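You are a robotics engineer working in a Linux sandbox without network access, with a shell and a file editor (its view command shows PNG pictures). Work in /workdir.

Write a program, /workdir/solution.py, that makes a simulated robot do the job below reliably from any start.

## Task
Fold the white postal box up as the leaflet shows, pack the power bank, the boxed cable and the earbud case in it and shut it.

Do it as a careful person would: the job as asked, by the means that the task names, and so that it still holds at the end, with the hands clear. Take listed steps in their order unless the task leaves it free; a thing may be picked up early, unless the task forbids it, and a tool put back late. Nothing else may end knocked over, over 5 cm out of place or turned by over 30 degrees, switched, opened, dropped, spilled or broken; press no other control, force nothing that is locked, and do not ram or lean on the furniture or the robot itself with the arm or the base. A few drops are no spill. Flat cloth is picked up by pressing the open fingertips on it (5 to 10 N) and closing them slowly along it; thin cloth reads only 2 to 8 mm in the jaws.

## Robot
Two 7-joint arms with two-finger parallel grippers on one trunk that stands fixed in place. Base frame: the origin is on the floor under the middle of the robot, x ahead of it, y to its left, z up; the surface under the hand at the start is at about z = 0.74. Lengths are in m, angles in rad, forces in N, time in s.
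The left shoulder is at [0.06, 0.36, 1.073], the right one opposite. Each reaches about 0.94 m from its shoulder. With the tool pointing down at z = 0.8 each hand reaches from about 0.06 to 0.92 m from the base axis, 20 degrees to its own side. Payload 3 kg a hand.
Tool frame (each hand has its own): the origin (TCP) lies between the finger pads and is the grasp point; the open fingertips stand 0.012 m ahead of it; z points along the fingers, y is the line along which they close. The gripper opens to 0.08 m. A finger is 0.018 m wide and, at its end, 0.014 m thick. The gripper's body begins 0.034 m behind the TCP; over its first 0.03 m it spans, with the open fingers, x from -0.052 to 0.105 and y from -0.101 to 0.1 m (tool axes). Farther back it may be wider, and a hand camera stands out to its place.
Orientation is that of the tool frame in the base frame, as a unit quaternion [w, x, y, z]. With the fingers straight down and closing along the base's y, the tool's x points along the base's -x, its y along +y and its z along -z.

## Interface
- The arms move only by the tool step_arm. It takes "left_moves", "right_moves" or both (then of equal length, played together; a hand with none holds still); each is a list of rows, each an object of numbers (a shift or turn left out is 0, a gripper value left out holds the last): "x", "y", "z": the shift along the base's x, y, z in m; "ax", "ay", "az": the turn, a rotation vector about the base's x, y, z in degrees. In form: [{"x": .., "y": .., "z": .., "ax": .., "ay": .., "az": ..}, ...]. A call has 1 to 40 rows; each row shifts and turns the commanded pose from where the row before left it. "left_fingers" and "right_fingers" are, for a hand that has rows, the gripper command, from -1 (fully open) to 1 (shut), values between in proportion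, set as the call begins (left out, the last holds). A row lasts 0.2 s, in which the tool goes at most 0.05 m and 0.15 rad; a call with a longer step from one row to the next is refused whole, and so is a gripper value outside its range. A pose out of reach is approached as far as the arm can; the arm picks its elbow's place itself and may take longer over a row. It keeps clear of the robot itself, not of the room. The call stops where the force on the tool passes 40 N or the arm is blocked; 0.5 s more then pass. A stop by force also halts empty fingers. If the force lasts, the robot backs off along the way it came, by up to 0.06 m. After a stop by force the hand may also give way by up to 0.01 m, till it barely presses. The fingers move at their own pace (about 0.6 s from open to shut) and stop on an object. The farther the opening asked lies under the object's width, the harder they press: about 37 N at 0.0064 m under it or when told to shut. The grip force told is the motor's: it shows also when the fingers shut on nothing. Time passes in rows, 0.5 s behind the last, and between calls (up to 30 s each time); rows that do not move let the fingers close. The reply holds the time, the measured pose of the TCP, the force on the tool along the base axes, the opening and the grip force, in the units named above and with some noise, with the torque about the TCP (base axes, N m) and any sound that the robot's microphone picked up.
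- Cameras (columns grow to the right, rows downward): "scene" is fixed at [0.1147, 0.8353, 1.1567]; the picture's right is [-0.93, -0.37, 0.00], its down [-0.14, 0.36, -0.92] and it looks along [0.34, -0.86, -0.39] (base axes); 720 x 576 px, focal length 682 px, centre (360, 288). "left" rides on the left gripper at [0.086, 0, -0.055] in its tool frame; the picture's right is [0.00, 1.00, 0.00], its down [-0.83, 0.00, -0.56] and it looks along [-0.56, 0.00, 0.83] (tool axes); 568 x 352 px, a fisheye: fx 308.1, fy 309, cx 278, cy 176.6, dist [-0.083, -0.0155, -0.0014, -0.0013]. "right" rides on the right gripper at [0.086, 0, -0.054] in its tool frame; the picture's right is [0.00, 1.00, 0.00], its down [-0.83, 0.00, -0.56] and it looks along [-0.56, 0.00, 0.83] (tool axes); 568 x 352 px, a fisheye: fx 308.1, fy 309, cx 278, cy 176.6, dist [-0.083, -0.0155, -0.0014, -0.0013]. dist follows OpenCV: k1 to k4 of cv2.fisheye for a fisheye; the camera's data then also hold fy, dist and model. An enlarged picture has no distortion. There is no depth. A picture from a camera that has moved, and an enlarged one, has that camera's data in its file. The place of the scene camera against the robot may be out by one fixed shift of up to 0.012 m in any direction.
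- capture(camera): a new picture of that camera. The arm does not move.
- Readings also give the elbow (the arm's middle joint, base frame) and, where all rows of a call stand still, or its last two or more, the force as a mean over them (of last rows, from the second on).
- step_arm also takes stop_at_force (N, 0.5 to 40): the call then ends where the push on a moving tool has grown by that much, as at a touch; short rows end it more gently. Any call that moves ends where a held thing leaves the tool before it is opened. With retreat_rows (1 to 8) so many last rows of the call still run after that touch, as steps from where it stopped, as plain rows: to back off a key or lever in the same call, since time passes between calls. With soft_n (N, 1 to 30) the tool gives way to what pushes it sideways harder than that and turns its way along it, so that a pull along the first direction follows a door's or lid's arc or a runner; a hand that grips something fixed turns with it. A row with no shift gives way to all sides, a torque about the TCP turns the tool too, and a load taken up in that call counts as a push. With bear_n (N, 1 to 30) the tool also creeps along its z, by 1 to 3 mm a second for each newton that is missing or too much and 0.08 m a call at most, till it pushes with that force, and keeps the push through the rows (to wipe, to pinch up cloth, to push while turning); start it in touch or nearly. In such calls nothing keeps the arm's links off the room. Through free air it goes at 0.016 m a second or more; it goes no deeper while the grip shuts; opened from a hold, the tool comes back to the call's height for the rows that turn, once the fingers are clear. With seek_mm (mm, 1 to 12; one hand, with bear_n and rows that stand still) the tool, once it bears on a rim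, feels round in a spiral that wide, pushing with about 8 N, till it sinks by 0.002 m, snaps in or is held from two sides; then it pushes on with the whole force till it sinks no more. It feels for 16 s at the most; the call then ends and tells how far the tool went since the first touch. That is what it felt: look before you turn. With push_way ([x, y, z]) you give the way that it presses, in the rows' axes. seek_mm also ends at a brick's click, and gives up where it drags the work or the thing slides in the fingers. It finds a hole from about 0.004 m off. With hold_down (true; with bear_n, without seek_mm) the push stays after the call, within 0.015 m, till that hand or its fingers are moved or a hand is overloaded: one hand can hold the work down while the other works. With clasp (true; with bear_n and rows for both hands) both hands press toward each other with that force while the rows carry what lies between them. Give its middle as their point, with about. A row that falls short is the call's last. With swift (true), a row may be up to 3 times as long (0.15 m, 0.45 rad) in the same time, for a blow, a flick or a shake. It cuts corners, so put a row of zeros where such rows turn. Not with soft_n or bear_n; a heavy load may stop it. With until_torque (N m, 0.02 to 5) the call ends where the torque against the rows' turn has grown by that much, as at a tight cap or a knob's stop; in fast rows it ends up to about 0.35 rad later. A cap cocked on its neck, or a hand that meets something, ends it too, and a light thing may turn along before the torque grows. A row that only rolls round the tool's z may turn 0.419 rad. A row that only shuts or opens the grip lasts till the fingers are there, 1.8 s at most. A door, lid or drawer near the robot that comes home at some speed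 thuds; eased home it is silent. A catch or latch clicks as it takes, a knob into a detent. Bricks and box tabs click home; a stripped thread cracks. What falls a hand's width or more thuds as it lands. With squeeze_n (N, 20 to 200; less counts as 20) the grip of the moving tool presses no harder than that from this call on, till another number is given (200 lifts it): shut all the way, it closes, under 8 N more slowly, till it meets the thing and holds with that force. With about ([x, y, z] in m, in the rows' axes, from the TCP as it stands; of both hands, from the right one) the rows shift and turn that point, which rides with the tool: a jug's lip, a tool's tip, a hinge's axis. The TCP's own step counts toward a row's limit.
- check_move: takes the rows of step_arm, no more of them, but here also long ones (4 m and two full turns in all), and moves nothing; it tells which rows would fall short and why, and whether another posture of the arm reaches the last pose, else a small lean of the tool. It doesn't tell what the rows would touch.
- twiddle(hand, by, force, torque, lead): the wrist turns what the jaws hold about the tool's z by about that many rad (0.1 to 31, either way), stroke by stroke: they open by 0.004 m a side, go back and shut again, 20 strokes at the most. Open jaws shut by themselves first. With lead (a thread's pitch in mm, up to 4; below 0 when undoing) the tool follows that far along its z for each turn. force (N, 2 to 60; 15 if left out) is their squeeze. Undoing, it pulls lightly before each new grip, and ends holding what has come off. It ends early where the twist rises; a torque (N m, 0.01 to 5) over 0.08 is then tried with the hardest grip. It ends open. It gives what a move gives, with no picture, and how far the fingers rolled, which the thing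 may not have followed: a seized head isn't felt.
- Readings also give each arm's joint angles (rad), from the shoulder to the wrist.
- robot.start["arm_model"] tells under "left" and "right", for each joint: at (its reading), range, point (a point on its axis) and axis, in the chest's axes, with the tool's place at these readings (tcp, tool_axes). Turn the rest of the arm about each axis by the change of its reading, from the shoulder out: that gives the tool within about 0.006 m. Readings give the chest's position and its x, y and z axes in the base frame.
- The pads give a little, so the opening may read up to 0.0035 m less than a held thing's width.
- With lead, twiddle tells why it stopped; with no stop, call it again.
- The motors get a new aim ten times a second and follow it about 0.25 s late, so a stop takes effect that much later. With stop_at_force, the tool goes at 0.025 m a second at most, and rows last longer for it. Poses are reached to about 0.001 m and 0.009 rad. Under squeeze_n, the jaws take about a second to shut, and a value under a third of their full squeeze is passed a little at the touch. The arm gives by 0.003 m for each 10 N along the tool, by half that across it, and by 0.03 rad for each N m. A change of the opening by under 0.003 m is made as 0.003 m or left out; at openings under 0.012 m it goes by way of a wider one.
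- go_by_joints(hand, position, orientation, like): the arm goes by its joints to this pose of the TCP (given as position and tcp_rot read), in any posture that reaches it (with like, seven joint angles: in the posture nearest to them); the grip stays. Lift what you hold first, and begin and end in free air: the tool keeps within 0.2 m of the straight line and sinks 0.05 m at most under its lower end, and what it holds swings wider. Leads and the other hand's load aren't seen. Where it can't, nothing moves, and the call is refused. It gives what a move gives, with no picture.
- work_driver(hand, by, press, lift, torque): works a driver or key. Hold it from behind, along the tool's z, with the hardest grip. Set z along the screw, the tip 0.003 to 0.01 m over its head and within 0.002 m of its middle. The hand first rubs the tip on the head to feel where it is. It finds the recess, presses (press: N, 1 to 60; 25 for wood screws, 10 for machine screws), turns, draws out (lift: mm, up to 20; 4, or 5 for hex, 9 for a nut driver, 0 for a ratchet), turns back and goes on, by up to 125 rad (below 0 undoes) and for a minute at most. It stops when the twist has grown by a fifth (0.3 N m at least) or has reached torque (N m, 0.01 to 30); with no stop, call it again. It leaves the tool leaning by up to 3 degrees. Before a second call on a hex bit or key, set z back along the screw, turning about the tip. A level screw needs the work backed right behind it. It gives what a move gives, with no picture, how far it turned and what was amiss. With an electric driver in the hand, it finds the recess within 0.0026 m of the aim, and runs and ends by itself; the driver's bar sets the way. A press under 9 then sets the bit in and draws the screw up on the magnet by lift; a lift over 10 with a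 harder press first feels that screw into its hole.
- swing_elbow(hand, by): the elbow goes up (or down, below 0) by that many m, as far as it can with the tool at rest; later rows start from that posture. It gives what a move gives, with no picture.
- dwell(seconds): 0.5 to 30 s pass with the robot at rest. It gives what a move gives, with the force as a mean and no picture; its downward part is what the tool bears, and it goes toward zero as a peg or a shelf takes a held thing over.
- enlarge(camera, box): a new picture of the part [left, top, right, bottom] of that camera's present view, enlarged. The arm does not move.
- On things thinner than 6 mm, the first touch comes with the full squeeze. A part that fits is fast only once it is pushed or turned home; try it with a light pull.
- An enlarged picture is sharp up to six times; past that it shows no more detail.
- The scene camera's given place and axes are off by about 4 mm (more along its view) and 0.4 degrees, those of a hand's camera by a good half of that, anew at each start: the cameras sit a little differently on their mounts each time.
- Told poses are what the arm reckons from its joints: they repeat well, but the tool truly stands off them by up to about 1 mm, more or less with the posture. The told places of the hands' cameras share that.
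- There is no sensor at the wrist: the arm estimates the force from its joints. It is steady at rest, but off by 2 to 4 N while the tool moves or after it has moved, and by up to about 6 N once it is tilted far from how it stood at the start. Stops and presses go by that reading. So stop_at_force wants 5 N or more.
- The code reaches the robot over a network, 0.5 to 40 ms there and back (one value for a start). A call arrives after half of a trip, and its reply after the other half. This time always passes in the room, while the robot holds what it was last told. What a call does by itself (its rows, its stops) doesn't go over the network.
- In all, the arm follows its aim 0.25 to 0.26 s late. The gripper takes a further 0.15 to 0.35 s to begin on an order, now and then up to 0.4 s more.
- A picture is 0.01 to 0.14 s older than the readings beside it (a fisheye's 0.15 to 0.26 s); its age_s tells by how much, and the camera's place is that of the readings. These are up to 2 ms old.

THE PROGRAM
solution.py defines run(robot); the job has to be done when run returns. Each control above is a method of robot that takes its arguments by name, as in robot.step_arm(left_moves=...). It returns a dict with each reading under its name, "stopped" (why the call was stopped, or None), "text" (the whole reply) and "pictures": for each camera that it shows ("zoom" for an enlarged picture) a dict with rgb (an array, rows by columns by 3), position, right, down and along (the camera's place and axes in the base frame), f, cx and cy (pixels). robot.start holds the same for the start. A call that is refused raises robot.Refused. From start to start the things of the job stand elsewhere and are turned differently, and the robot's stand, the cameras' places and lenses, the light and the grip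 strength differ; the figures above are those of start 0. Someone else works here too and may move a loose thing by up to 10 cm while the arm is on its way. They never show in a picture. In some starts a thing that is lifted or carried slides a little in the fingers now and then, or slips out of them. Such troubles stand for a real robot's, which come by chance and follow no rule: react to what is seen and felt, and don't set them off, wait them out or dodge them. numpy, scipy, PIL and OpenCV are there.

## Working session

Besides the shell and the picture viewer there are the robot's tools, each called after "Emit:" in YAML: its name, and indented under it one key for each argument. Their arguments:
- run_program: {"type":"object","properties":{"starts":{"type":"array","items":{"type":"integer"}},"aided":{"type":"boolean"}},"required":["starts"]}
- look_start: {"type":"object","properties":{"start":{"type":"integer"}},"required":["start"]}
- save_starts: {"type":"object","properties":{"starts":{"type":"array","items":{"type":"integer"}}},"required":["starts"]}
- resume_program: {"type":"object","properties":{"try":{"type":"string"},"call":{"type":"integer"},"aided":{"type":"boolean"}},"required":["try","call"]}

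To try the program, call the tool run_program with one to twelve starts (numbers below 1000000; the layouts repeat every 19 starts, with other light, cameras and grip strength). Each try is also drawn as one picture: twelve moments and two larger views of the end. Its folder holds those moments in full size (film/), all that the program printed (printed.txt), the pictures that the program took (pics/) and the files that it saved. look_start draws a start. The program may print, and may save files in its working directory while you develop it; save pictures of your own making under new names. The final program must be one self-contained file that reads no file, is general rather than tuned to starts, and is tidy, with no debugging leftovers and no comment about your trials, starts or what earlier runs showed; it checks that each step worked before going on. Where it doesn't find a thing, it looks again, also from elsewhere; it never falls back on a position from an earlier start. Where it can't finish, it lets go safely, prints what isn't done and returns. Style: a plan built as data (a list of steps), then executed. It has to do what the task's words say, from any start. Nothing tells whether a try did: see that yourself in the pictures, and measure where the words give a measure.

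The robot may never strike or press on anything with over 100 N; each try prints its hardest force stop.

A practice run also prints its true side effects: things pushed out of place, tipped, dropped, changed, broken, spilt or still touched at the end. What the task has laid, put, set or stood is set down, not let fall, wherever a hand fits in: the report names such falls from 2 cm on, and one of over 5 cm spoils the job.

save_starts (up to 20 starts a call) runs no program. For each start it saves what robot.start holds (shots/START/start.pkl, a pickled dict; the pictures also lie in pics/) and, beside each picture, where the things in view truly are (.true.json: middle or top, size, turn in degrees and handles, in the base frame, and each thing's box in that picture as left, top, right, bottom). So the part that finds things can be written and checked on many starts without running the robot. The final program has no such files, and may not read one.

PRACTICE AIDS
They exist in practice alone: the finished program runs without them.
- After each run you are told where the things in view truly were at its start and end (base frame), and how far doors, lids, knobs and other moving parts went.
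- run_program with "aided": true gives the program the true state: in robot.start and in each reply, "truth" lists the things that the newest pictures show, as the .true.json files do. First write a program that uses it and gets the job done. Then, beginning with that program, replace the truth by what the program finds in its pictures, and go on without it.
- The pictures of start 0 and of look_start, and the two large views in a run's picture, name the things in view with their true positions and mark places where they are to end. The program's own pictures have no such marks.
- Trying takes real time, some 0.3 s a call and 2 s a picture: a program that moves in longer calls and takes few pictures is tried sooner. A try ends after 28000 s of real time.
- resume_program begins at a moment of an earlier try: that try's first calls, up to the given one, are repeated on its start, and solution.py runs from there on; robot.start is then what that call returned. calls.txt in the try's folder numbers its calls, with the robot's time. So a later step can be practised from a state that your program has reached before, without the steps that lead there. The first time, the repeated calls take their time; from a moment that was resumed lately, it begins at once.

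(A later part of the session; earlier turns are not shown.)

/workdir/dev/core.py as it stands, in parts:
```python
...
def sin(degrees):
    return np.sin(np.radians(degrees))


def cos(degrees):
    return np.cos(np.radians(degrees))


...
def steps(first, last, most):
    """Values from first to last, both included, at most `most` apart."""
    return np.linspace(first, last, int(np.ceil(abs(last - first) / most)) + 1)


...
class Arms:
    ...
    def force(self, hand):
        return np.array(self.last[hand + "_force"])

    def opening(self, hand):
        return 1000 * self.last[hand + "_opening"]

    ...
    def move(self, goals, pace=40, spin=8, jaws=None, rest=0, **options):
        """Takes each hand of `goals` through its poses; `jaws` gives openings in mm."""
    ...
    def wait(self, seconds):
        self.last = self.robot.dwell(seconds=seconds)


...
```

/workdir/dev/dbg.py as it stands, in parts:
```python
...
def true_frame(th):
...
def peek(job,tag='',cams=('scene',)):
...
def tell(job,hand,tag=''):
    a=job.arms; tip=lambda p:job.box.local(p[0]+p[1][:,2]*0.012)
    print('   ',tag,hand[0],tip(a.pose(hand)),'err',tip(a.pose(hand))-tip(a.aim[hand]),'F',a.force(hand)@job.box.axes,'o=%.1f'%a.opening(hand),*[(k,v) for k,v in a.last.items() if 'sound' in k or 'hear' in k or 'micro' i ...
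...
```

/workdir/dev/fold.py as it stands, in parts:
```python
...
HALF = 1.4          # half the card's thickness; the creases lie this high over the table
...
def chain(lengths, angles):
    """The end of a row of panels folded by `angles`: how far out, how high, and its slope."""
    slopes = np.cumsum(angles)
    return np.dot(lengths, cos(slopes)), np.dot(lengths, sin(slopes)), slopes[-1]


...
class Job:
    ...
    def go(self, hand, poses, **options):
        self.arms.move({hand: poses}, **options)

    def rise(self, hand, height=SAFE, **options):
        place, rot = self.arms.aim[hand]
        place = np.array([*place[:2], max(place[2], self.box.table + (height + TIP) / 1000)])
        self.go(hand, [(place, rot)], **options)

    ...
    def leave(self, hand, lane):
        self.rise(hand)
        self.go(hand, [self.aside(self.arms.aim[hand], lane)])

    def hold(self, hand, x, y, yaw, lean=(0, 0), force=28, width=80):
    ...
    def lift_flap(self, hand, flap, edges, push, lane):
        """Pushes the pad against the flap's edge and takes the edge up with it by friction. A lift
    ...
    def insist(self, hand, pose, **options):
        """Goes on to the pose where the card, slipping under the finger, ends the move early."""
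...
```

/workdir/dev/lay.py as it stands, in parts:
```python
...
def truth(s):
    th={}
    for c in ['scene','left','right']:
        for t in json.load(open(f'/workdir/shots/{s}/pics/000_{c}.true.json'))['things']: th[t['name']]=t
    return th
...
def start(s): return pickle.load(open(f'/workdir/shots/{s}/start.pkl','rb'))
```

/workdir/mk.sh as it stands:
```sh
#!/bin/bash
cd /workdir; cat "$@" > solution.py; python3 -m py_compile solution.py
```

```bash
cd /workdir && cat dev/lay.py dev/vis0.py dev/o2.py; ls pics; python3 - <<'EOF'
import sys; sys.path.insert(0,'dev')
from lay import *
t=truth(0)
for k in t: print(k,{a:b for a,b in t[k].items() if a not in('name',)}) if k in('box leaflet','power bank','white postal box','white postal box inside') else None
EOF
```

```text
import json,pickle,numpy as np
def truth(s):
    th={}
    for c in ['scene','left','right']:
        for t in json.load(open(f'/workdir/shots/{s}/pics/000_{c}.true.json'))['things']: th[t['name']]=t
    return th
PIV={'inner wall':(0,-.1285),'wall top':(0,-.1216),'front wall':(0,-.0766),'right front ear':(.1247,-.0731),'left front ear':(-.1247,-.0731),'right lid wing':(.097,.1933),'left lid wing':(-.097,.1933),'right back ear':(.1247,.0731),'left back ear':(-.1247,.0731),'right side':(.1016,0),'left side':(-.1016,0),'lid':(0,.1216),'lid flap':(0,.2646),'back wall':(0,.0766)}
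def boxpose(th):
    A=[(0,0)];Bq=[th['white postal box']['centre'][:2]]
    for k,v in PIV.items():
        t=th.get('white postal box '+k)
        if t: A.append(v);Bq.append(t['pivot'][:2])
    A=np.array(A);Bq=np.array(Bq);a=A-A.mean(0);b=Bq-Bq.mean(0)
    yaw=np.arctan2((a[:,0]*b[:,1]-a[:,1]*b[:,0]).sum(),(a*b).sum()); R=np.array([[np.cos(yaw),-np.sin(yaw)],[np.sin(yaw),np.cos(yaw)]])
    return Bq.mean(0)-R@A.mean(0),yaw
def start(s): return pickle.load(open(f'/workdir/shots/{s}/start.pkl','rb'))
import numpy as np, json, cv2
from PIL import Image
def load(f):
    p=json.load(open(f+'.json')); p={k:(np.array(v) if isinstance(v,list) else v) for k,v in p.items()}
    p['rgb']=np.array(Image.open(f+'.png').convert('RGB')); return p
def project(p,P):
    d=np.asarray(P,float)-p['position']; x=d@p['right']; y=d@p['down']; z=d@p['along']
    if p.get('model')=='fisheye':
        r=np.hypot(x,y)+1e-12; t=np.arctan2(r,z); k=p['dist']; td=t*(1+k[0]*t**2+k[1]*t**4+k[2]*t**6+k[3]*t**8)
        return np.stack([p['cx']+p['f']*td*x/r,p['cy']+p['fy']*td*y/r],-1)
    return np.stack([p['cx']+p['f']*x/z,p['cy']+p.get('fy',p['f'])*y/z],-1)
def ortho(p,c,yaw,xr,yr,res=0.0005,z=0.743):
    X,Y=np.meshgrid(np.arange(xr[0],xr[1],res),np.arange(yr[1],yr[0],-res))
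    a=np.radians(yaw); P=np.stack([c[0]+X*np.cos(a)-Y*np.sin(a),c[1]+X*np.sin(a)+Y*np.cos(a),z+0*X],-1)
    uv=(project(p,P)-0.5).astype(np.float32)
    return cv2.remap(p['rgb'],uv[...,0],uv[...,1],cv2.INTER_CUBIC)
from vis0 import *; from lay import *
W=np.zeros((4*440,5*340,3),np.uint8)
for s in range(19):
    p=start(s)['pictures']['scene']; c,yaw=boxpose(truth(s))
    im=ortho(p,(0,0),0,(0.1,0.95),(-0.55,0.55),0.0025,0.74)[:440,:340].copy()
    for x in np.arange(0.1,0.96,0.1):
        for y in np.arange(-0.5,0.51,0.1): cv2.circle(im,(int((x-0.1)/0.0025),int((0.55-y)/0.0025)),1 if abs(x-.5)>.01 or abs(y)>.01 else 4,(255,0,0),-1)
    cv2.putText(im,str(s),(5,25),0,0.9,(255,255,0),2)
    W[(s//5)*440:(s//5+1)*440,(s%5)*340:(s%5+1)*340]=im
Image.fromarray(W).save('../pics/t.png')
all_scene.png
lay.png
leaf.png
t.png
white postal box {'centre': [0.406, -0.054, 0.741], 'size': [0.203, 0.153, 0.003], 'yaw': -5.0, 'tilt': 0, 'foot_top_z': [0.74, 0.743], 'box': [377, -31, 542, 162]}
power bank {'centre': [0.386, 0.402, 0.75], 'size': [0.098, 0.046, 0.021], 'yaw': 32.0, 'tilt': 0, 'foot_top_z': [0.74, 0.761]}
white postal box inside {'top': [0.406, -0.052, 0.743], 'size': [0.176, 0.116], 'yaw': -5.0}
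box leaflet {'centre': [0.745, 0.115, 0.873], 'size': [0.42, 0.193, 0.265], 'yaw': -83.0, 'tilt': 0, 'foot_top_z': [0.74, 1.005], 'box': [359, 199, 578, 410]}
```

View /workdir/pics/lay.png

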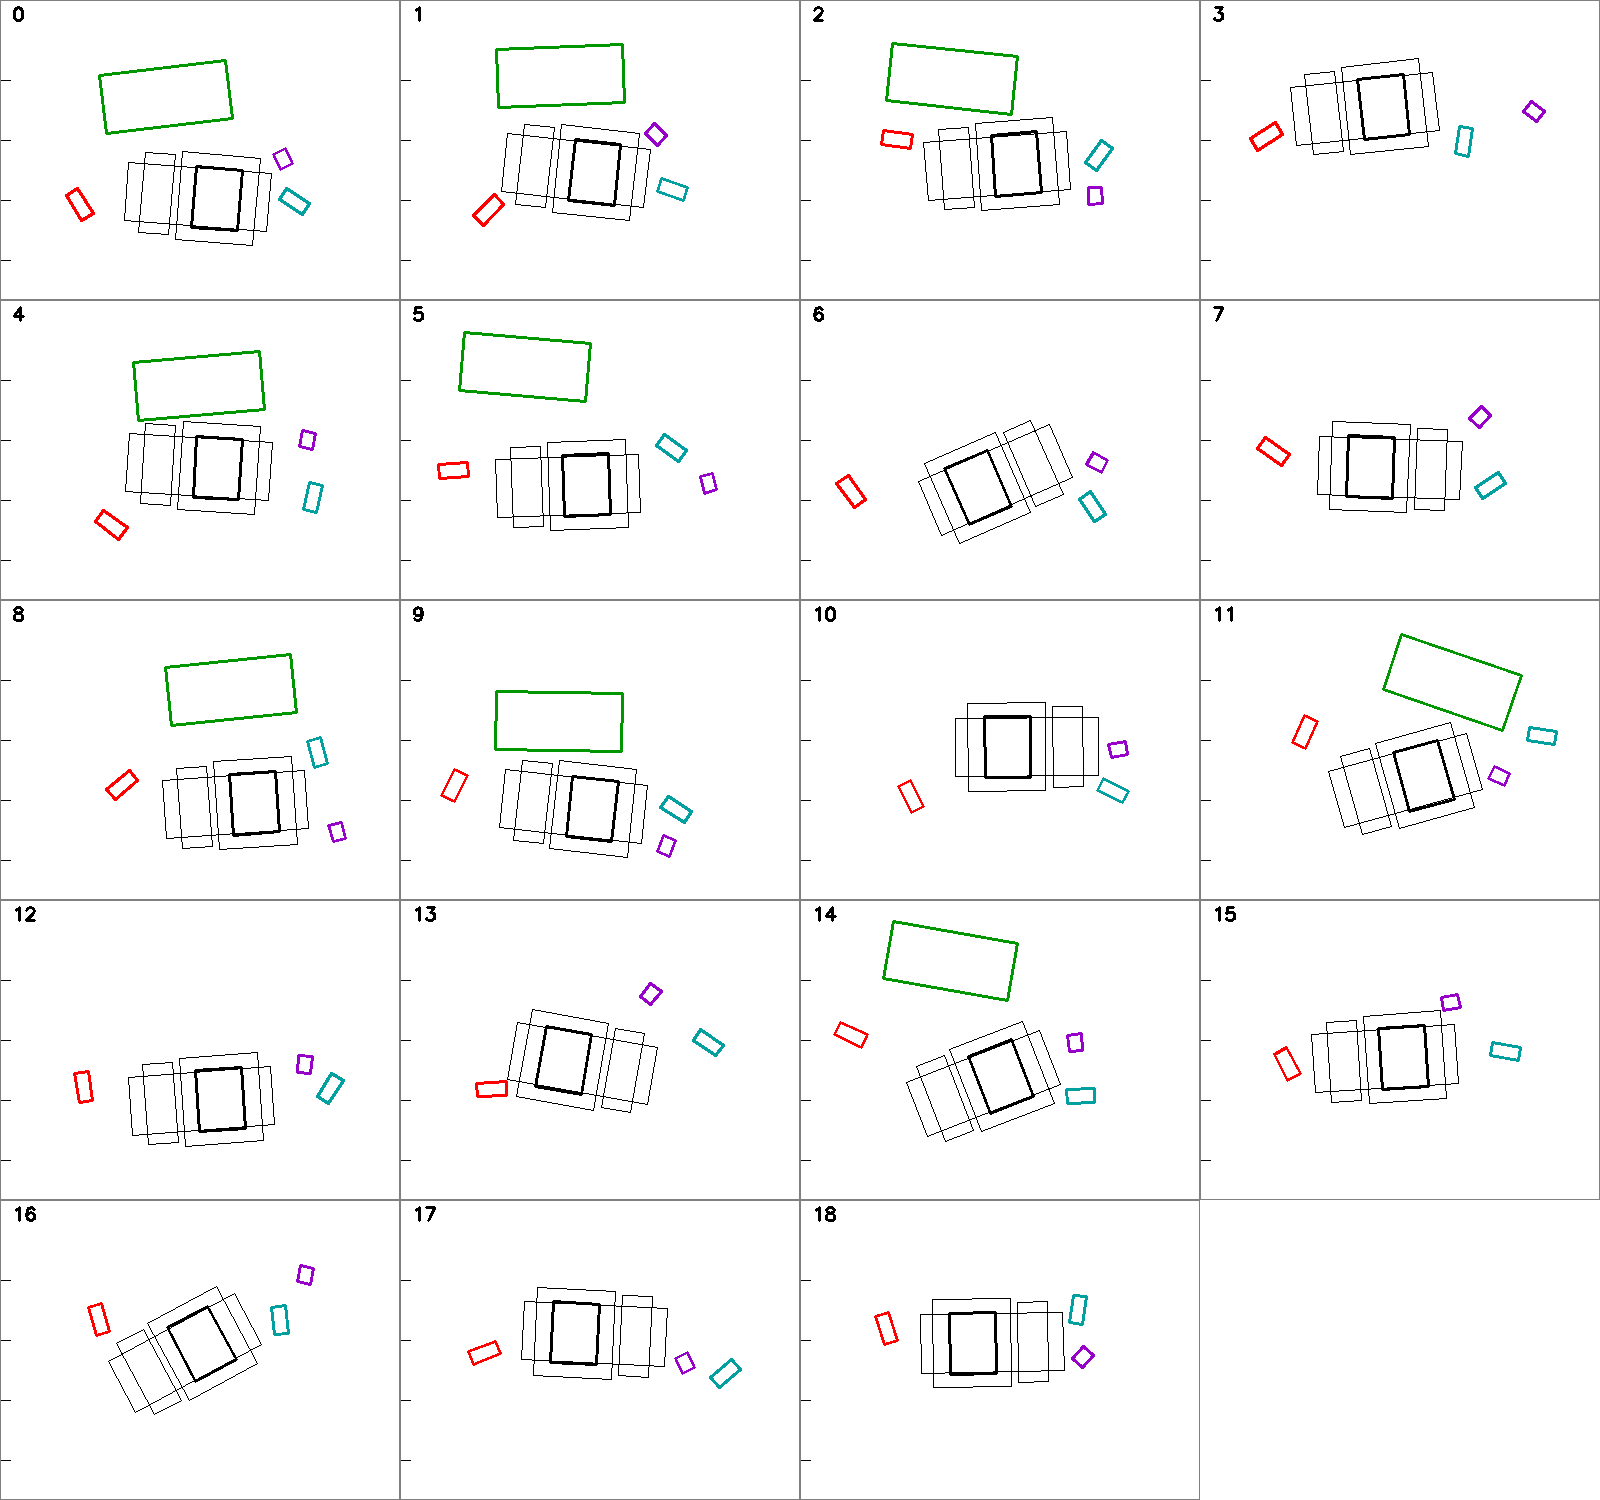

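```bash
cd /workdir && cat > dev/e10.py <<'EOF'

class Edge:
    def __init__(self, box, hinge, out, yaw, width=80, tilt=-2):
        self.box, self.hinge, self.out, self.yaw, self.width, self.tilt = box, np.array(hinge), np.array(out), yaw, width, tilt
    def pose(self, along, up):
        return self.box.pose((*(self.hinge + along * self.out), up), self.yaw, self.tilt * self.out, -8.5 * self.out)

def run(robot):
    j=Job(robot); j.box=true_frame({t['name']:t for t in robot.start['truth']}); b=j.box
    print(b.x,b.y,b.yaw)
    j.arms.move({b.front_hand:[b.pose((0,-190,200),0)],b.lid_hand:[b.pose((0,100,200),-90)]})
    for s in (1,-1):
        j.hold(b.lid_hand,-25*s,43,-90,(0,4),force=30)
        try: j.lift_flap(b.front_hand, Edge(j.box,(101.6*s,-20),(s,0),0), [chain([45],[a]) for a in (0,8,16,24,32,40)], 17, -190)
        except Failed as e: print(e)
        peek(j,'lifted')
        j.leave(b.front_hand,-190); j.rise(b.lid_hand)
EOF
./mk.sh dev/core.py dev/dbg.py dev/fold.py dev/e10.py
```

```text
(no output)
```

Emit:
run_program:
  starts: [5]
  aided: true

```text
start 5: the program ran to its end; ended at 65 s after 58 calls; force stops 0; side effects: none; picture: runs/030_start5/film.png
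truly, at the start (base frame, m): white postal box middle [0.451, 0.046, 0.741], turned 2.0 degrees; power bank middle [0.5, 0.49, 0.75], turned 94.0 degrees; white postal box inside top [0.451, 0.047, 0.743], turned 2.0 degrees; boxed cable middle [0.575, -0.237, 0.75], turned 54.0 degrees; earbud case middle [0.457, -0.36, 0.75], turned -166.0 degrees; white postal box right lid wing middle [0.558, 0.246, 0.741], turned to 0.0 degrees (shut 90.0, open 0.0); box leaflet middle [0.844, 0.251, 0.873], turned -95.0 degrees; white postal box inner wall middle [0.457, -0.105, 0.741], turned to 0.0 degrees (shut 90.0, open 0.0); white postal box right back ear middle [0.572, 0.149, 0.741], turned to 0.0 degrees (shut 90.0, open 0.0); white postal box wall top middle [0.456, -0.079, 0.741], turned to -0.0 degrees (shut 90.0, open 0.0); white postal box right front ear middle [0.579, -0.052, 0.741], turned to -0.0 degrees (shut 90.0, open 0.0); white postal box front wall middle [0.455, -0.054, 0.741], turned to -0.0 degrees (shut 90.0, open 0.0); white postal box lid middle [0.444, 0.239, 0.741], turned to 0.0 degrees (shut 90.0, open 0.0); white postal box lid flap middle [0.441, 0.328, 0.741], turned to 0.0 degrees (shut 90.0, open 0.0); white postal box back wall middle [0.448, 0.145, 0.741], turned to -0.0 degrees (shut 90.0, open 0.0); white postal box right side middle [0.575, 0.05, 0.741], turned to 0.0 degrees (shut 90.0, open 0.0)
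truly, at the end (base frame, m): white postal box middle [0.448, 0.045, 0.742], turned 1.0 degrees; power bank middle [0.5, 0.49, 0.75], turned 94.0 degrees; white postal box inside top [0.448, 0.047, 0.743], turned 1.0 degrees; boxed cable middle [0.575, -0.237, 0.75], turned 54.0 degrees; earbud case middle [0.457, -0.36, 0.75], turned -166.0 degrees; white postal box back wall middle [0.446, 0.144, 0.742], turned to 0.0 degrees (shut 90.0, open 0.0); white postal box left front ear middle [0.325, -0.059, 0.742], turned to 0.0 degrees (shut 90.0, open 0.0); white postal box right side middle [0.572, 0.047, 0.742], turned to 0.3 degrees (shut 90.0, open 0.0); white postal box right back ear middle [0.57, 0.146, 0.742], turned to 0.0 degrees (shut 90.0, open 0.0); white postal box front wall middle [0.449, -0.054, 0.742], turned to 0.0 degrees (shut 90.0, open 0.0); white postal box lid middle [0.444, 0.238, 0.742], turned to -0.0 degrees (shut 90.0, open 0.0); white postal box left side middle [0.323, 0.043, 0.742], turned to 0.0 degrees (shut 90.0, open 0.0); white postal box left back ear middle [0.322, 0.141, 0.742], turned to 0.0 degrees (shut 90.0, open 0.0); white postal box inner wall middle [0.45, -0.106, 0.742], turned to -0.0 degrees (shut 90.0, open 0.0); white postal box wall top middle [0.45, -0.08, 0.742], turned to -0.0 degrees (shut 90.0, open 0.0); white postal box right front ear middle [0.573, -0.055, 0.742], turned to -0.0 degrees (shut 90.0, open 0.0)
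truly, parts that move: white postal box right lid wing turns from 90 (shut) to 0 (open) degrees: 0 at the start, 0 to 0 on the way, -0 at the end; white postal box inner wall turns from 90 (shut) to 0 (open) degrees: 0 at the start, 0 to 0 on the way, -0 at the end; white postal box right back ear turns from 90 (shut) to 0 (open) degrees: 0 at the start, 0 to 0 on the way, 0 at the end; white postal box wall top turns from 90 (shut) to 0 (open) degrees: -0 at the start, -0 to -0 on the way, -0 at the end; white postal box right front ear turns from 90 (shut) to 0 (open) degrees: -0 at the start, -0 to -0 on the way, -0 at the end; white postal box front wall turns from 90 (shut) to 0 (open) degrees: -0 at the start, -0 to -0 on the way, 0 at the end; white postal box lid turns from 90 (shut) to 0 (open) degrees: 0 at the start, 0 to 0 on the way, -0 at the end; white postal box lid flap turns from 90 (shut) to 0 (open) degrees: 0 at the start, 0 to 0 on the way, 0 at the end
  3.4] err [-1.5 -3.1 11.5] F [-9.   1.6 30.6] o=79.9
    slope 8 inset 9.5 felt 19.9 r [153.6 -23.6   7.1] err [ 8.4 -3.6  2.9] F [20.1 -1.1 -0.6] o=79.9
           l [-26.4  42.3   3.4] err [-1.7 -3.1 11.5] F [-9.4  1.4 30.5] o=79.9
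    slope 16 inset 9.5 felt 0.6 r [144.  -20.6   9.3] err [-0.2 -0.6  0.2] F [ 0.9  1.4 -2.3] o=79.9
           l [-26.4  42.3   3.4] err [-1.6 -3.1 11.5] F [-8.   0.6 28.5] o=79.9
  ## up t=31 (array([-1. , -0.4,  1. ]), 1.0, 0) 
    slope 0 inset 4.2 felt 14.0 r [156.4 -21.2   0.6] err [ 5.5 -1.2  1.3] F [12.6  3.6  0.6] o=79.9
           l [-25.   42.6   3.4] err [-1.  -3.1 11.5] F [-7.5  1.  29.7] o=79.9
    slope 0 inset 5.6 felt 16.6 r [156.1 -21.6   0.8] err [ 6.6 -1.6  1.5] F [15.2  2.  -0.4] o=79.9
           l [-25.1  42.5   3.4] err [-1.1 -3.2 11.5] F [-8.   0.9 30.3] o=79.9
    slope 8 inset 5.6 felt 15.5 r [155.4 -21.9   5.7] err [ 6.3 -1.9  0.9] F [14.6  2.6 -2.6] o=79.9
           l [-25.3  42.4   3.4] err [-1.2 -3.3 11.5] F [-8.1  0.7 29.8] o=79.9
    slope 16 inset 5.6 felt -0.5 r [148.1 -20.7  10.3] err [ 0.1 -0.7  0.2] F [-1.5 -1.9 -1.6] o=79.9
           l [-25.3  42.4   3.4] err [-1.2 -3.3 11.5] F [-7.4  0.5 29. ] o=79.9
  ## up t=38 (array([0. , 0.1, 1. ]), 1.0, 0) 
    slope 0 inset 4.2 felt 12.0 r [156.  -20.5   0.7] err [ 5.1 -0.5  1.4] F [12.2  1.3  0.7] o=79.9
           l [-25.   42.6   3.4] err [-0.7 -3.3 11.5] F [-6.9  0.6 29.3] o=79.9
    slope 0 inset 6.5 felt 17.0 r [155.4 -21.3   1.3] err [ 6.8 -1.3  2. ] F [17.2  0.2 -0.1] o=79.9
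           l [-25.4  42.4   3.4] err [-1.  -3.5 11.5] F [-7.8  0.4 29.6] o=79.9
    slope 8 inset 6.5 felt 15.5 r [154.9 -21.5   5.7] err [ 6.7 -1.5  1.1] F [16.1  0.1 -1.5] o=79.9
           l [-25.6  42.4   3.4] err [-1.2 -3.5 11.5] F [-7.9  0.2 29.5] o=79.9
    slope 8 inset 7.2 felt 15.1 r [154.8 -21.6   5.9] err [ 7.2 -1.6  1.4] F [15.8 -0.4 -1.7] o=79.9
           l [-25.7  42.4   3.4] err [-1.3 -3.5 11.5] F [-8.4  0.4 30.1] o=79.9
    slope 16 inset 8.0 felt -1.3 r [145.8 -20.9   9.3] err [ 0.1 -0.9 -0.2] F [-0.7  0.3 -1. ] o=79.9
           l [-25.7  42.4   3.4] err [-1.3 -3.5 11.5] F [-7.5 -0.2 28.9] o=79.9
  ## up t=47 (array([-0.4, -0.7,  1. ]), 1.0, 0) 
the flap slips off the finger
  ## lifted t=48 (array([-0.2, -0.4,  1. ]), 1.0, 0) 
    hold l [25.1 42.4  3.4] err [ 2.2 -2.2 12. ] F [-1.7  3.2 27.6] o=79.9
the arm stopped: row 13 (row 13: the arm would meet the other arm; short by 0.01 m and 0.0 rad)
  ## lifted t=61 (array([0.8, 1.5, 1. ]), 1.0, 0)
```

```bash
cd /workdir && cat > dev/pinch.py <<'EOF'

CARD = 2.8
FINGER = 14


class Pinch:
    """One finger pins the card inside a crease while the pad of the other works on the flap.
    Places are (out, up) in mm from the crease."""

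    def __init__(self, job, hand, hinge, out, yaw):
        self.job, self.arms, self.hand = job, job.arms, hand
        self.hinge, self.out, self.yaw = np.array(hinge), np.array(out), yaw

    def pose(self, width, tilt, up=CARD):
        point = (*(self.hinge + self.pin * self.out), up)
        return self.job.box.pose(point, self.yaw, -tilt * self.out, -(width / 2 + FINGER) * self.out)

    def tilt(self):
        box = self.job.box
        return np.degrees(np.arcsin(self.arms.pose(self.hand)[1][:, 2] @ box.axes @ [*self.out, 0]))

    def land(self, pin, tilt, force=28):
        self.pin, self.force, self.sink, self.extra = pin, force, 0.25 * force, 0
        self.job.go(self.hand, [self.pose(80, tilt, 60), self.pose(80, tilt, 9)], pace=25, jaws={self.hand: 80}, squeeze_n=20)
        self.job.go(self.hand, [self.pose(80, tilt, CARD - self.sink)], pace=3, rest=1)
        self.set(80, tilt)

    def set(self, width, tilt, ask=None, trim=True):
        self.sink += np.clip(0.25 * (self.force - self.arms.force(self.hand)[2]), -3, 3)
        self.job.insist(self.hand, self.pose(width, tilt + self.extra, CARD - self.sink), pace=3, spin=2, jaws={self.hand: ask or width})
        if trim:
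            self.extra = np.clip(self.extra + 0.7 * (tilt - self.tilt()), 0, 3)
        a = self.arms
        tell(self.job, self.hand, 'w %.1f tilt %.1f/%.1f grip %.0f tq %.2f sink %.1f' % (width, tilt, self.tilt(), a.last[self.hand + '_grasp_force'], np.array(a.last[self.hand + '_wrist_torque']) @ np.cross(self.job.box.axes @ [*self.out, 0], [0, 0, 1]), self.sink))

    def reach(self, out, up):
        """The opening and tilt that put the end of the working pad there."""
        return np.hypot(out - self.pin, up - CARD) - FINGER, np.degrees(np.arctan2(up - CARD, out - self.pin))

    def lift(self, length):
        self.land(length + 6 - 80 - FINGER, -1.8)
        self.extra = 1
        self.set(74, -1.8, 71, trim=False)
        for a in (7, 14, 22, 30, 40, 50):
            width, tilt = self.reach(length * cos(a), length * sin(a) + 0.5)
            self.set(width, tilt, min(width, self.arms.opening(self.hand)) - 3)
            peek(self.job, 'lift %d' % a)
        self.set(80, 5)
        peek(self.job, 'lifted')

    def behind(self, length, a, steepest=27):
        """The opening and tilt that hold the flap at this angle, with the pad under its edge."""
        for radius in np.arange(length - 8, 10, -1.0):
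            out, up = radius * cos(a) + HALF * sin(a), HALF + radius * sin(a) - HALF * cos(a)
            tilt = self.reach(out, up)[1]
            if a < 90 + tilt:
                out += (length - radius) * cos(a - tilt) / cos(tilt)
            if self.reach(out, up)[1] <= steepest:
                break
        return self.reach(out, max(up, 2))

    def push(self, length, first, last):
        angles = steps(first, last, 10)
        for a in angles:
            self.set(*self.behind(length, a))
            if a in angles[::-3]: peek(self.job, 'push %d' % a)

    def let_go(self, length, last):
        for a in steps(last, 0.5 * last - 15, 15)[1:]:
            self.set(*self.behind(length, a))
        width, tilt = self.behind(length, a)
        self.job.go(self.hand, [self.pose(width, tilt, 10)], pace=8)
        self.job.go(self.hand, [self.pose(width + 10, tilt, 30), self.pose(width + 10, tilt / 2, 60)], pace=15, jaws={self.hand: min(80, width + 10)})
EOF
cat > dev/e11.py <<'EOF'

def run(robot):
    j=Job(robot); j.box=true_frame({t['name']:t for t in robot.start['truth']}); b=j.box
    print(b.x,b.y,b.yaw); W=b.front_hand
    j.arms.move({b.front_hand:[b.pose((0,-50,200),90)],b.lid_hand:[b.pose((0,300,250),0)]})
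    p=Pinch(j,W,(101.6,0),(1,0),90)
    p.lift(45)
    p.push(45,25,100); p.let_go(45,100); peek(j,'rest')
    p.land(-58,3); p.push(45,50,143); j.arms.wait(15); peek(j,'held',('zoom',)); p.let_go(45,143); peek(j,'rest')
EOF
./mk.sh dev/core.py dev/dbg.py dev/fold.py dev/pinch.py dev/e11.py
```

```text
(no output)
```

Emit:
run_program:
  starts: [5]
  aided: true

```text
start 5: the program ran to its end; ended at 81 s after 68 calls; force stops 0; side effects: none; picture: runs/031_start5/film.png
truly, at the start (base frame, m): white postal box middle [0.451, 0.046, 0.741], turned 2.0 degrees; power bank middle [0.5, 0.49, 0.75], turned 94.0 degrees; white postal box inside top [0.451, 0.047, 0.743], turned 2.0 degrees; boxed cable middle [0.575, -0.237, 0.75], turned 54.0 degrees; earbud case middle [0.457, -0.36, 0.75], turned -166.0 degrees; white postal box right lid wing middle [0.558, 0.246, 0.741], turned to 0.0 degrees (shut 90.0, open 0.0); box leaflet middle [0.844, 0.251, 0.873], turned -95.0 degrees; white postal box inner wall middle [0.457, -0.105, 0.741], turned to 0.0 degrees (shut 90.0, open 0.0); white postal box right back ear middle [0.572, 0.149, 0.741], turned to 0.0 degrees (shut 90.0, open 0.0); white postal box wall top middle [0.456, -0.079, 0.741], turned to -0.0 degrees (shut 90.0, open 0.0); white postal box right front ear middle [0.579, -0.052, 0.741], turned to -0.0 degrees (shut 90.0, open 0.0); white postal box front wall middle [0.455, -0.054, 0.741], turned to -0.0 degrees (shut 90.0, open 0.0); white postal box lid middle [0.444, 0.239, 0.741], turned to 0.0 degrees (shut 90.0, open 0.0); white postal box lid flap middle [0.441, 0.328, 0.741], turned to 0.0 degrees (shut 90.0, open 0.0); white postal box back wall middle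 [0.448, 0.145, 0.741], turned to -0.0 degrees (shut 90.0, open 0.0); white postal box right side middle [0.575, 0.05, 0.741], turned to 0.0 degrees (shut 90.0, open 0.0)
truly, at the end (base frame, m): white postal box middle [0.449, 0.048, 0.742], turned 1.0 degrees; power bank middle [0.5, 0.49, 0.75], turned 94.0 degrees; white postal box inside top [0.449, 0.05, 0.743], turned 1.0 degrees; boxed cable middle [0.575, -0.237, 0.75], turned 54.0 degrees; earbud case middle [0.457, -0.36, 0.75], turned -166.0 degrees; white postal box right side middle [0.573, 0.051, 0.746], turned to 11.5 degrees (shut 90.0, open 0.0); white postal box right back ear middle [0.57, 0.15, 0.746], turned to 0.0 degrees (shut 90.0, open 0.0); white postal box right front ear middle [0.575, -0.05, 0.746], turned to -0.0 degrees (shut 90.0, open 0.0); white postal box front wall middle [0.451, -0.051, 0.742], turned to 0.2 degrees (shut 90.0, open 0.0); white postal box back wall middle [0.446, 0.148, 0.742], turned to 0.0 degrees (shut 90.0, open 0.0); white postal box wall top middle [0.452, -0.077, 0.742], turned to -0.0 degrees (shut 90.0, open 0.0); white postal box inner wall middle [0.452, -0.102, 0.742], turned to -0.0 degrees (shut 90.0, open 0.0); white postal box right lid wing middle [0.558, 0.247, 0.742], turned to 0.0 degrees (shut 90.0, open 0.0); white postal box lid middle [0.444, 0.242, 0.742], turned to -0.0 degrees (shut 90.0, open 0.0); white postal box left side middle [0.325, 0.045, 0.742], turned to 0.1 degrees (shut 90.0, open 0.0); white postal box left back ear middle [0.323, 0.144, 0.742], turned to 0.1 degrees (shut 90.0, open 0.0)
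truly, parts that move: white postal box right lid wing turns from 90 (shut) to 0 (open) degrees: 0 at the start, 0 to 0 on the way, 0 at the end; white postal box inner wall turns from 90 (shut) to 0 (open) degrees: 0 at the start, 0 to 0 on the way, -0 at the end; white postal box right back ear turns from 90 (shut) to 0 (open) degrees: 0 at the start, 0 to 0 on the way, 0 at the end; white postal box wall top turns from 90 (shut) to 0 (open) degrees: -0 at the start, -0 to -0 on the way, -0 at the end; white postal box right front ear turns from 90 (shut) to 0 (open) degrees: -0 at the start, -0 to -0 on the way, -0 at the end; white postal box front wall turns from 90 (shut) to 0 (open) degrees: -0 at the start, -0 to 0.4 on the way, 0.2 at the end; white postal box lid turns from 90 (shut) to 0 (open) degrees: 0 at the start, -0.1 to 0 on the way, -0 at the end; white postal box lid flap turns from 90 (shut) to 0 (open) degrees: 0 at the start, 0 to 0 on the way, 0 at the end
 ]), 2.0, 0) rside=17
    w 80.0 tilt 3.0/2.2 grip 1 tq -0.95 sink 10.0 r [98.3  0.7  4.8] err [0.7 0.7 9.2] F [-3.5 -4.5 19.1] o=79.9
    w 79.6 tilt 16.2/15.5 grip 0 tq -0.87 sink 12.2 r [96.3  1.  15.4] err [1.2 1.  9.4] F [-1.2 -5.1 18.2] o=79.2
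    w 75.8 tilt 19.3/19.1 grip 0 tq -0.98 sink 14.7 r [94.   0.9 17.5] err [ 1.7  0.9 11.3] F [-0.8 -5.5 22.9] o=75.2
  ## push 59 t=45 (array([-1. ,  2.5,  1. ]), 2.0, 0) rside=12
    w 71.5 tilt 22.4/22.4 grip 0 tq -1.06 sink 16.0 r [91.7  1.  19.4] err [ 2.5  1.  12.7] F [ 3.8 -2.9 21.6] o=69.8
    w 66.6 tilt 25.3/25.5 grip 0 tq -1.09 sink 17.6 r [88.6  1.1 20.5] err [ 2.7  1.1 14.1] F [ 3.2 -3.7 27.5] o=65.2
    w 61.0 tilt 26.5/26.7 grip 0 tq -1.07 sink 17.7 r [86.2  1.2 20. ] err [ 3.2  1.2 14.2] F [ 3.4 -2.3 27.2] o=59.0
  ## push 87 t=48 (array([1. , 2.4, 1. ]), 2.0, 0) rside=12
    w 54.6 tilt 26.5/27.1 grip 0 tq -0.79 sink 17.9 r [83.5  1.3 18.8] err [ 3.2  1.3 14.9] F [ 3.6 -3.5 29.5] o=51.8
    w 47.6 tilt 26.9/26.9 grip 0 tq -0.76 sink 17.5 r [81.2  1.3 17.2] err [ 4.1  1.3 14.5] F [ 3.4 -3.8 30.2] o=46.1
    w 39.7 tilt 26.1/26.5 grip 0 tq -0.63 sink 16.9 r [78.   1.4 15.3] err [ 4.1  1.4 14.2] F [ 4.5 -3.9 28.7] o=37.8
  ## push 115 t=52 (array([2. , 3.4, 1. ]), 2.0, 0) rside=12
    w 35.0 tilt 26.3/26.3 grip 0 tq -0.48 sink 16.8 r [75.9  1.6 14. ] err [ 4.2  1.6 14. ] F [ 4.  -4.1 26.6] o=32.8
    w 30.3 tilt 26.5/26.6 grip 0 tq -0.44 sink 17.1 r [73.4  1.6 13. ] err [ 3.7  1.6 14.1] F [ 3.2 -3.4 28.5] o=27.7
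    w 25.1 tilt 27.0/27.2 grip 0 tq -0.49 sink 17.0 r [71.2  1.6 12. ] err [ 4.   1.6 14.1] F [ 5.9 -1.  30.2] o=22.3
  ## push 143 t=56 (array([2. , 3.4, 1. ]), 2.0, 0) rside=12
  ## held t=72 (array([2. , 3.4, 1. ]), 2.0, 0) rside=12
    w 33.0 tilt 26.0/25.8 grip 0 tq -0.14 sink 16.4 r [74.8  1.7 13.5] err [ 3.7  1.7 13.8] F [ 2.3 -2.5 26.2] o=31.3
    w 40.8 tilt 26.8/26.6 grip 0 tq -0.36 sink 16.9 r [77.3  1.7 15.3] err [ 3.1  1.7 13.8] F [ 2.3 -0.5 26.1] o=38.5
    w 52.1 tilt 26.4/26.0 grip 0 tq -0.79 sink 17.4 r [82.2  1.8 17.7] err [ 2.8  1.8 14.3] F [ 2.6 -2.9 29.8] o=50.4
    w 62.2 tilt 26.8/26.4 grip 0 tq -0.56 sink 16.9 r [86.1  2.  20.1] err [ 2.4  2.  13.4] F [ 2.9 -1.6 24.9] o=60.5
    w 70.3 tilt 23.1/23.0 grip 0 tq -1.25 sink 17.7 r [90.6  2.  19.6] err [ 2.1  2.  14.5] F [-0.2 -3.6 28.1] o=69.1
    w 77.0 tilt 18.4/17.9 grip 0 tq -1.27 sink 17.7 r [95.1  2.4 16.4] err [ 1.9  2.4 13.9] F [-0.4 -3.2 24. ] o=76.0
  ## rest t=81 (array([-2. ,  2.5,  2. ]), 1.0, 0) rside=12
```

```bash
cd /workdir && cat runs/031_start5/printed.txt | cut -c1-170 | head -36
```

```text
0.451077624807255 0.045550736176194484 2.0141324223966377
    w 80.0 tilt -1.8/-1.6 grip 0 tq -0.27 sink 9.9 r [113.2  -0.5   1.8] err [ 0.7 -0.5 10.6] F [-9.6 -7.1 23.1] o=79.9
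    w 74.0 tilt -1.8/-1.5 grip 10 tq -0.84 sink 11.1 r [111.8   0.3   1.7] err [ 2.2  0.3 10.7] F [-1.9 -4.7 20.6] o=73.1
    w 73.7 tilt 2.1/1.9 grip 9 tq -1.01 sink 12.9 r [111.7   0.2   4.1] err [ 2.3  0.2 11.5] F [-0.3 -3.2 20.5] o=72.7
  ## lift 7 t=11 (array([1.9, 0.4, 1. ]), 2.0, 0) rside=6
    w 73.1 tilt 5.7/5.2 grip 10 tq -1.21 sink 14.8 r [111.2   0.4   6.4] err [ 2.4  0.4 12.5] F [ 0.3 -3.5 20.8] o=72.4
  ## lift 14 t=12 (array([1.9, 0.4, 1. ]), 2.0, 0) rside=11
    w 72.0 tilt 9.7/9.6 grip 8 tq -1.31 sink 16.6 r [110.7   0.4   9.6] err [ 3.1  0.4 13.7] F [ 1.3 -4.  22.4] o=71.6
  ## lift 22 t=13 (array([1.9, 0.4, 1. ]), 2.0, 0) rside=19
    w 70.4 tilt 13.8/13.9 grip 13 tq -1.18 sink 18.0 r [109.2   0.7  12.7] err [ 3.2  0.7 14.8] F [ 0.6 -6.3 26.1] o=70.6
  ## lift 30 t=14 (array([1.9, 0.4, 1. ]), 2.0, 0) rside=26
    w 67.9 tilt 19.0/19.5 grip 11 tq -1.12 sink 18.5 r [107.    0.5  16.8] err [ 3.5  0.5 15.7] F [ 1.9 -7.6 26.6] o=68.0
  ## lift 40 t=15 (array([1.9, 0.4, 1. ]), 2.0, 0) rside=37
    w 64.8 tilt 24.1/24.3 grip 0 tq -1.01 sink 18.9 r [103.1   0.8  18.8] err [ 2.6  0.8 15. ] F [ 2.2 -7.  25.6] o=61.6
  ## lift 50 t=16 (array([3. , 1.3, 1. ]), 2.0, 0) rside=15
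    w 80.0 tilt 5.0/4.1 grip 1 tq -1.63 sink 19.5 r [113.7   1.5   6. ] err [ 1.4  1.5 17. ] F [-3.2 -7.  29.2] o=79.6
  ## lifted t=19 (array([1. , 1.4, 1. ]), 2.0, 0) rside=15
    w 71.9 tilt 8.7/8.7 grip 0 tq -1.20 sink 19.2 r [111.1   2.3   8.7] err [ 3.3  2.3 16. ] F [-0.4 -7.6 29.1] o=72.0
    w 70.1 tilt 12.6/13.0 grip 0 tq -1.22 sink 18.9 r [109.9   1.8  12. ] err [ 3.8  1.8 15.9] F [ 1.8 -5.4 27. ] o=70.9
    w 67.6 tilt 16.5/16.5 grip 0 tq -1.05 sink 19.1 r [107.6   2.1  14.1] err [ 3.5  2.1 15.7] F [ 1.1 -4.8 25.6] o=67.0
  ## push 43 t=22 (array([2. , 2.4, 1. ]), 2.0, 0) rside=17
    w 64.7 tilt 20.3/20.4 grip 0 tq -0.98 sink 19.7 r [104.5   1.8  16.3] err [ 2.9  1.8 16. ] F [-1.2 -5.9 28.3] o=62.6
    w 61.2 tilt 24.2/24.5 grip 0 tq -0.88 sink 19.7 r [102.8   1.9  19.2] err [ 4.   1.9 16.8] F [ 3.1 -4.4 27.3] o=61.9
    w 57.1 tilt 26.2/26.7 grip 0 tq -0.93 sink 19.8 r [99.6  1.8 19.1] err [ 3.3  1.8 16.5] F [ 4.3 -5.1 30. ] o=54.7
  ## push 71 t=26 (array([3. , 2.3, 1. ]), 2.0, 0) rside=17
    w 52.2 tilt 26.9/27.0 grip 0 tq -0.64 sink 19.3 r [97.3  2.2 18.2] err [ 3.2  2.2 16. ] F [ 2.6 -1.6 29.6] o=49.7
    w 46.4 tilt 26.2/26.6 grip 0 tq -0.56 sink 18.9 r [95.6  2.2 16.8] err [ 3.9  2.2 16. ] F [ 3.7 -2.6 29.3] o=44.6
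    w 39.9 tilt 27.0/27.2 grip 0 tq -0.49 sink 18.6 r [92.9  2.3 15.5] err [ 4.2  2.3 15.7] F [ 3.5 -2.  29.3] o=37.4
  ## push 100 t=29 (array([4. , 2.3, 1. ]), 2.0, 0) rside=17
    w 48.9 tilt 26.9/26.7 grip 0 tq -0.77 sink 18.3 r [96.1  2.2 17.3] err [ 3.4  2.2 15.1] F [ 3.4 -1.6 29.4] o=46.4
    w 56.0 tilt 26.2/26.1 grip 0 tq -0.67 sink 17.9 r [99.1  2.2 18.7] err [ 3.   2.2 15. ] F [ 4.5 -2.8 26.7] o=54.4
    w 61.8 tilt 23.6/23.1 grip 0 tq -0.67 sink 18.3 r [102.3   2.4  17.8] err [ 2.7  2.4 14.8] F [-0.1 -3.6 26.5] o=59.8
    w 66.4 tilt 18.2/18.1 grip 0 tq -1.21 sink 18.6 r [105.7   2.5  15.1] err [ 2.5  2.5 15.4] F [ 0.9 -4.  27.9] o=65.9
    w 69.9 tilt 12.9/12.3 grip 0 tq -1.21 sink 18.7 r [108.2   2.7  11.4] err [ 2.1  2.7 15.5] F [-1.6 -5.7 28.4] o=69.1
  ## rest t=38 (array([-0. ,  1.5,  2. ]), 2.0, 0) rside=17
    w 80.0 tilt 3.0/2.2 grip 1 tq -0.95 sink 10.0 r [98.3  0.7  4.8] err [0.7 0.7 9.2] F [-3.5 -4.5 19.1] o=79.9
```

```bash
cd /workdir && python3 - <<'EOF'
s=open('dev/pinch.py').read()
i=s.index('    def behind'); k=s.index('    def push')
s=s[:i]+'''    def behind(self, length, a, steepest=27):
        """The opening and tilt that hold the flap at this angle, with the pad under its edge."""
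        edge_out, edge_up = length * cos(a) + HALF * sin(a), HALF + length * sin(a) - HALF * cos(a)
        up = max(edge_up - 10 * (1 if a < 90 else sin(a)), 1)
        while True:
            out = ((up - HALF) * cos(a) + HALF) / sin(a)
            for _ in range(3):
                width, tilt = self.reach(out, up)
                out = max(((up - HALF) * cos(a) + HALF) / sin(a), edge_out + (edge_up - up) * sin(tilt) / cos(tilt))
            if tilt <= steepest:
                return width, tilt
            up -= 0.5

'''+s[k:]
s=s.replace("for a in (7, 14, 22, 30, 40, 50):","for a in (7, 14, 22, 30, 38):").replace("self.set(80, 5)","self.set(80, 0)").replace("            peek(self.job, 'lift %d' % a)\n","        peek(self.job, 'lift %d' % a)\n")
s=s.replace("jaws={self.hand: ask or width})","jaws={self.hand: ask or min(80, width + 4 * sin(tilt))})")
open('dev/pinch.py','w').write(s)
s=open('dev/e11.py').read().replace("p.push(45,25,100)","p.push(45,15,100)")
open('dev/e11.py','w').write(s)
EOF
./mk.sh dev/core.py dev/dbg.py dev/fold.py dev/pinch.py dev/e11.py
```

```text
(no output)
```

Emit:
run_program:
  starts: [5]
  aided: true

```text
start 5: the program ran to its end; ended at 84 s after 65 calls; force stops 1, the hardest at 40 N; side effects: none; picture: runs/032_start5/film.png
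truly, at the start (base frame, m): white postal box middle [0.451, 0.046, 0.741], turned 2.0 degrees; power bank middle [0.5, 0.49, 0.75], turned 94.0 degrees; white postal box inside top [0.451, 0.047, 0.743], turned 2.0 degrees; boxed cable middle [0.575, -0.237, 0.75], turned 54.0 degrees; earbud case middle [0.457, -0.36, 0.75], turned -166.0 degrees; white postal box right lid wing middle [0.558, 0.246, 0.741], turned to 0.0 degrees (shut 90.0, open 0.0); box leaflet middle [0.844, 0.251, 0.873], turned -95.0 degrees; white postal box inner wall middle [0.457, -0.105, 0.741], turned to 0.0 degrees (shut 90.0, open 0.0); white postal box right back ear middle [0.572, 0.149, 0.741], turned to 0.0 degrees (shut 90.0, open 0.0); white postal box wall top middle [0.456, -0.079, 0.741], turned to -0.0 degrees (shut 90.0, open 0.0); white postal box right front ear middle [0.579, -0.052, 0.741], turned to -0.0 degrees (shut 90.0, open 0.0); white postal box front wall middle [0.455, -0.054, 0.741], turned to -0.0 degrees (shut 90.0, open 0.0); white postal box lid middle [0.444, 0.239, 0.741], turned to 0.0 degrees (shut 90.0, open 0.0); white postal box lid flap middle [0.441, 0.328, 0.741], turned to 0.0 degrees (shut 90.0, open 0.0); white postal box back wall middle [0.448, 0.145, 0.741], turned to -0.0 degrees (shut 90.0, open 0.0); white postal box right side middle [0.575, 0.05, 0.741], turned to 0.0 degrees (shut 90.0, open 0.0)
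truly, at the end (base frame, m): white postal box middle [0.439, 0.048, 0.742], turned 1.0 degrees; power bank middle [0.5, 0.49, 0.75], turned 94.0 degrees; white postal box inside top [0.439, 0.05, 0.743], turned 1.0 degrees; boxed cable middle [0.575, -0.237, 0.75], turned 54.0 degrees; earbud case middle [0.457, -0.36, 0.75], turned -166.0 degrees; white postal box right side middle [0.561, 0.05, 0.751], turned to 26.0 degrees (shut 90.0, open 0.0); white postal box right back ear middle [0.559, 0.149, 0.751], turned to 0.0 degrees (shut 90.0, open 0.0); white postal box right front ear middle [0.562, -0.051, 0.751], turned to 0.0 degrees (shut 90.0, open 0.0); white postal box front wall middle [0.441, -0.051, 0.742], turned to 0.1 degrees (shut 90.0, open 0.0); white postal box back wall middle [0.437, 0.147, 0.742], turned to -0.0 degrees (shut 90.0, open 0.0); white postal box wall top middle [0.441, -0.077, 0.742], turned to -0.0 degrees (shut 90.0, open 0.0); white postal box inner wall middle [0.442, -0.102, 0.742], turned to -0.0 degrees (shut 90.0, open 0.0); white postal box right lid wing middle [0.55, 0.246, 0.742], turned to 0.0 degrees (shut 90.0, open 0.0); white postal box lid middle [0.436, 0.241, 0.741], turned to 0.0 degrees (shut 90.0, open 0.0); white postal box left side middle [0.315, 0.046, 0.742], turned to 0.1 degrees (shut 90.0, open 0.0); white postal box lid flap middle [0.434, 0.331, 0.742], turned to 0.0 degrees (shut 90.0, open 0.0)
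truly, parts that move: white postal box right lid wing turns from 90 (shut) to 0 (open) degrees: 0 at the start, 0 to 0 on the way, 0 at the end; white postal box inner wall turns from 90 (shut) to 0 (open) degrees: 0 at the start, 0 to 0 on the way, -0 at the end; white postal box right back ear turns from 90 (shut) to 0 (open) degrees: 0 at the start, 0 to 0 on the way, 0 at the end; white postal box wall top turns from 90 (shut) to 0 (open) degrees: -0 at the start, -0 to -0 on the way, -0 at the end; white postal box right front ear turns from 90 (shut) to 0 (open) degrees: -0 at the start, -0 to -0 on the way, 0 at the end; white postal box front wall turns from 90 (shut) to 0 (open) degrees: -0 at the start, -0 to 0.1 on the way, 0.1 at the end; white postal box lid turns from 90 (shut) to 0 (open) degrees: 0 at the start, -0.1 to 0 on the way, 0 at the end; white postal box lid flap turns from 90 (shut) to 0 (open) degrees: 0 at the start, 0 to 0 on the way, 0 at the end

    w 80.0 tilt 3.0/2.4 grip 1 tq -0.93 sink 10.0 r [99.6  0.1  4.8] err [2.1 0.1 9.2] F [-3.9 -4.  18.1] o=79.6
    w 79.1 tilt 13.8/13.3 grip 0 tq -1.10 sink 12.5 r [98.   0.6 13.5] err [ 2.4  0.6 10. ] F [ 0.3 -4.1 17.9] o=78.8
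    w 75.3 tilt 17.3/17.1 grip 0 tq -0.95 sink 15.0 r [96.9  0.4 16.3] err [ 4.2  0.4 12.5] F [ 1.1 -3.6 21.7] o=78.5
  ## push 59 t=47 (array([-11. ,   2.8,   1. ]), 1.0, 0) rside=26
    w 70.9 tilt 20.7/21.0 grip 0 tq -1.01 sink 16.6 r [93.5  0.5 18.3] err [ 3.9  0.5 13.9] F [ 1.2 -3.  25.5] o=71.6
    w 66.0 tilt 23.8/23.6 grip 0 tq -1.00 sink 17.2 r [90.4  0.4 19.6] err [ 4.   0.4 14.5] F [ 1.5 -5.6 27.3] o=66.2
    w 60.5 tilt 26.7/27.0 grip 0 tq -1.00 sink 17.4 r [87.1  0.3 20.5] err [ 4.3  0.3 14.7] F [ 3.1 -3.5 31. ] o=60.1
  ## push 87 t=50 (array([-9. ,  2.8,  1. ]), 1.0, 0) rside=26
    w 54.0 tilt 26.7/27.3 grip 0 tq -0.82 sink 16.6 r [84.8  0.5 19.3] err [ 4.7  0.5 14.4] F [ 3.9 -5.5 28.6] o=54.0
    w 47.1 tilt 26.9/27.0 grip 0 tq -0.94 sink 16.5 r [82.1  0.5 17.7] err [ 5.1  0.5 14.3] F [ 4.8 -3.8 29.6] o=47.2
    w 39.9 tilt 26.9/27.3 grip 0 tq -0.63 sink 16.1 r [79.5  0.6 16.2] err [ 5.6  0.6 14.1] F [ 6.8 -1.8 28. ] o=39.6
  ## push 115 t=55 (array([-8. ,  2.7,  1. ]), 1.0, 0) rside=26
    w 34.9 tilt 26.4/26.7 grip 0 tq -0.52 sink 16.1 r [77.5  0.6 14.6] err [ 5.7  0.6 13.9] F [ 4.4 -1.9 27.7] o=34.6
    w 30.3 tilt 26.6/26.8 grip 0 tq -0.50 sink 16.2 r [75.3  0.8 13.6] err [ 5.6  0.8 13.9] F [ 5.1 -2.1 27.1] o=29.2
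    w 25.5 tilt 25.9/26.4 grip 0 tq -0.44 sink 16.4 r [73.4  0.8 12.2] err [ 5.8  0.8 14. ] F [ 5.8 -2.3 27.2] o=24.8
  ## push 143 t=59 (array([-7. ,  2.7,  1. ]), 1.0, 0) rside=26
  ## held t=74 (array([-8. ,  2.7,  1. ]), 2.0, 0) rside=26
    w 32.9 tilt 26.4/26.4 grip 0 tq -0.41 sink 16.6 r [75.9  0.9 13.9] err [ 5.   0.9 14.2] F [ 5.4 -1.7 27.8] o=32.8
    w 40.6 tilt 26.8/26.7 grip 0 tq -0.30 sink 16.7 r [78.8  0.9 15.9] err [ 4.6  0.9 14.3] F [ 4.4 -2.6 27.6] o=40.3
    w 51.5 tilt 26.6/26.5 grip 0 tq -0.81 sink 16.8 r [83.3  0.8 18.3] err [ 4.1  0.8 14.4] F [ 1.9 -2.3 30. ] o=51.5
    w 61.7 tilt 26.1/25.7 grip 0 tq -0.93 sink 16.2 r [87.5  1.1 20. ] err [ 3.7  1.1 13.6] F [ 2.1 -2.6 24.5] o=61.6
    w 69.8 tilt 21.5/21.0 grip 0 tq -1.07 sink 17.1 r [92.2  1.2 18.2] err [ 3.3  1.2 14.3] F [-0.8 -3.9 27. ] o=70.6
    w 76.5 tilt 16.3/15.8 grip 0 tq -1.21 sink 17.4 r [95.9  1.3 14.8] err [ 2.3  1.3 14.1] F [-4.3 -2.6 26.2] o=77.0
  ## rest t=84 (array([-12. ,   2.9,   2. ]), 1.0, 0) rside=26
```

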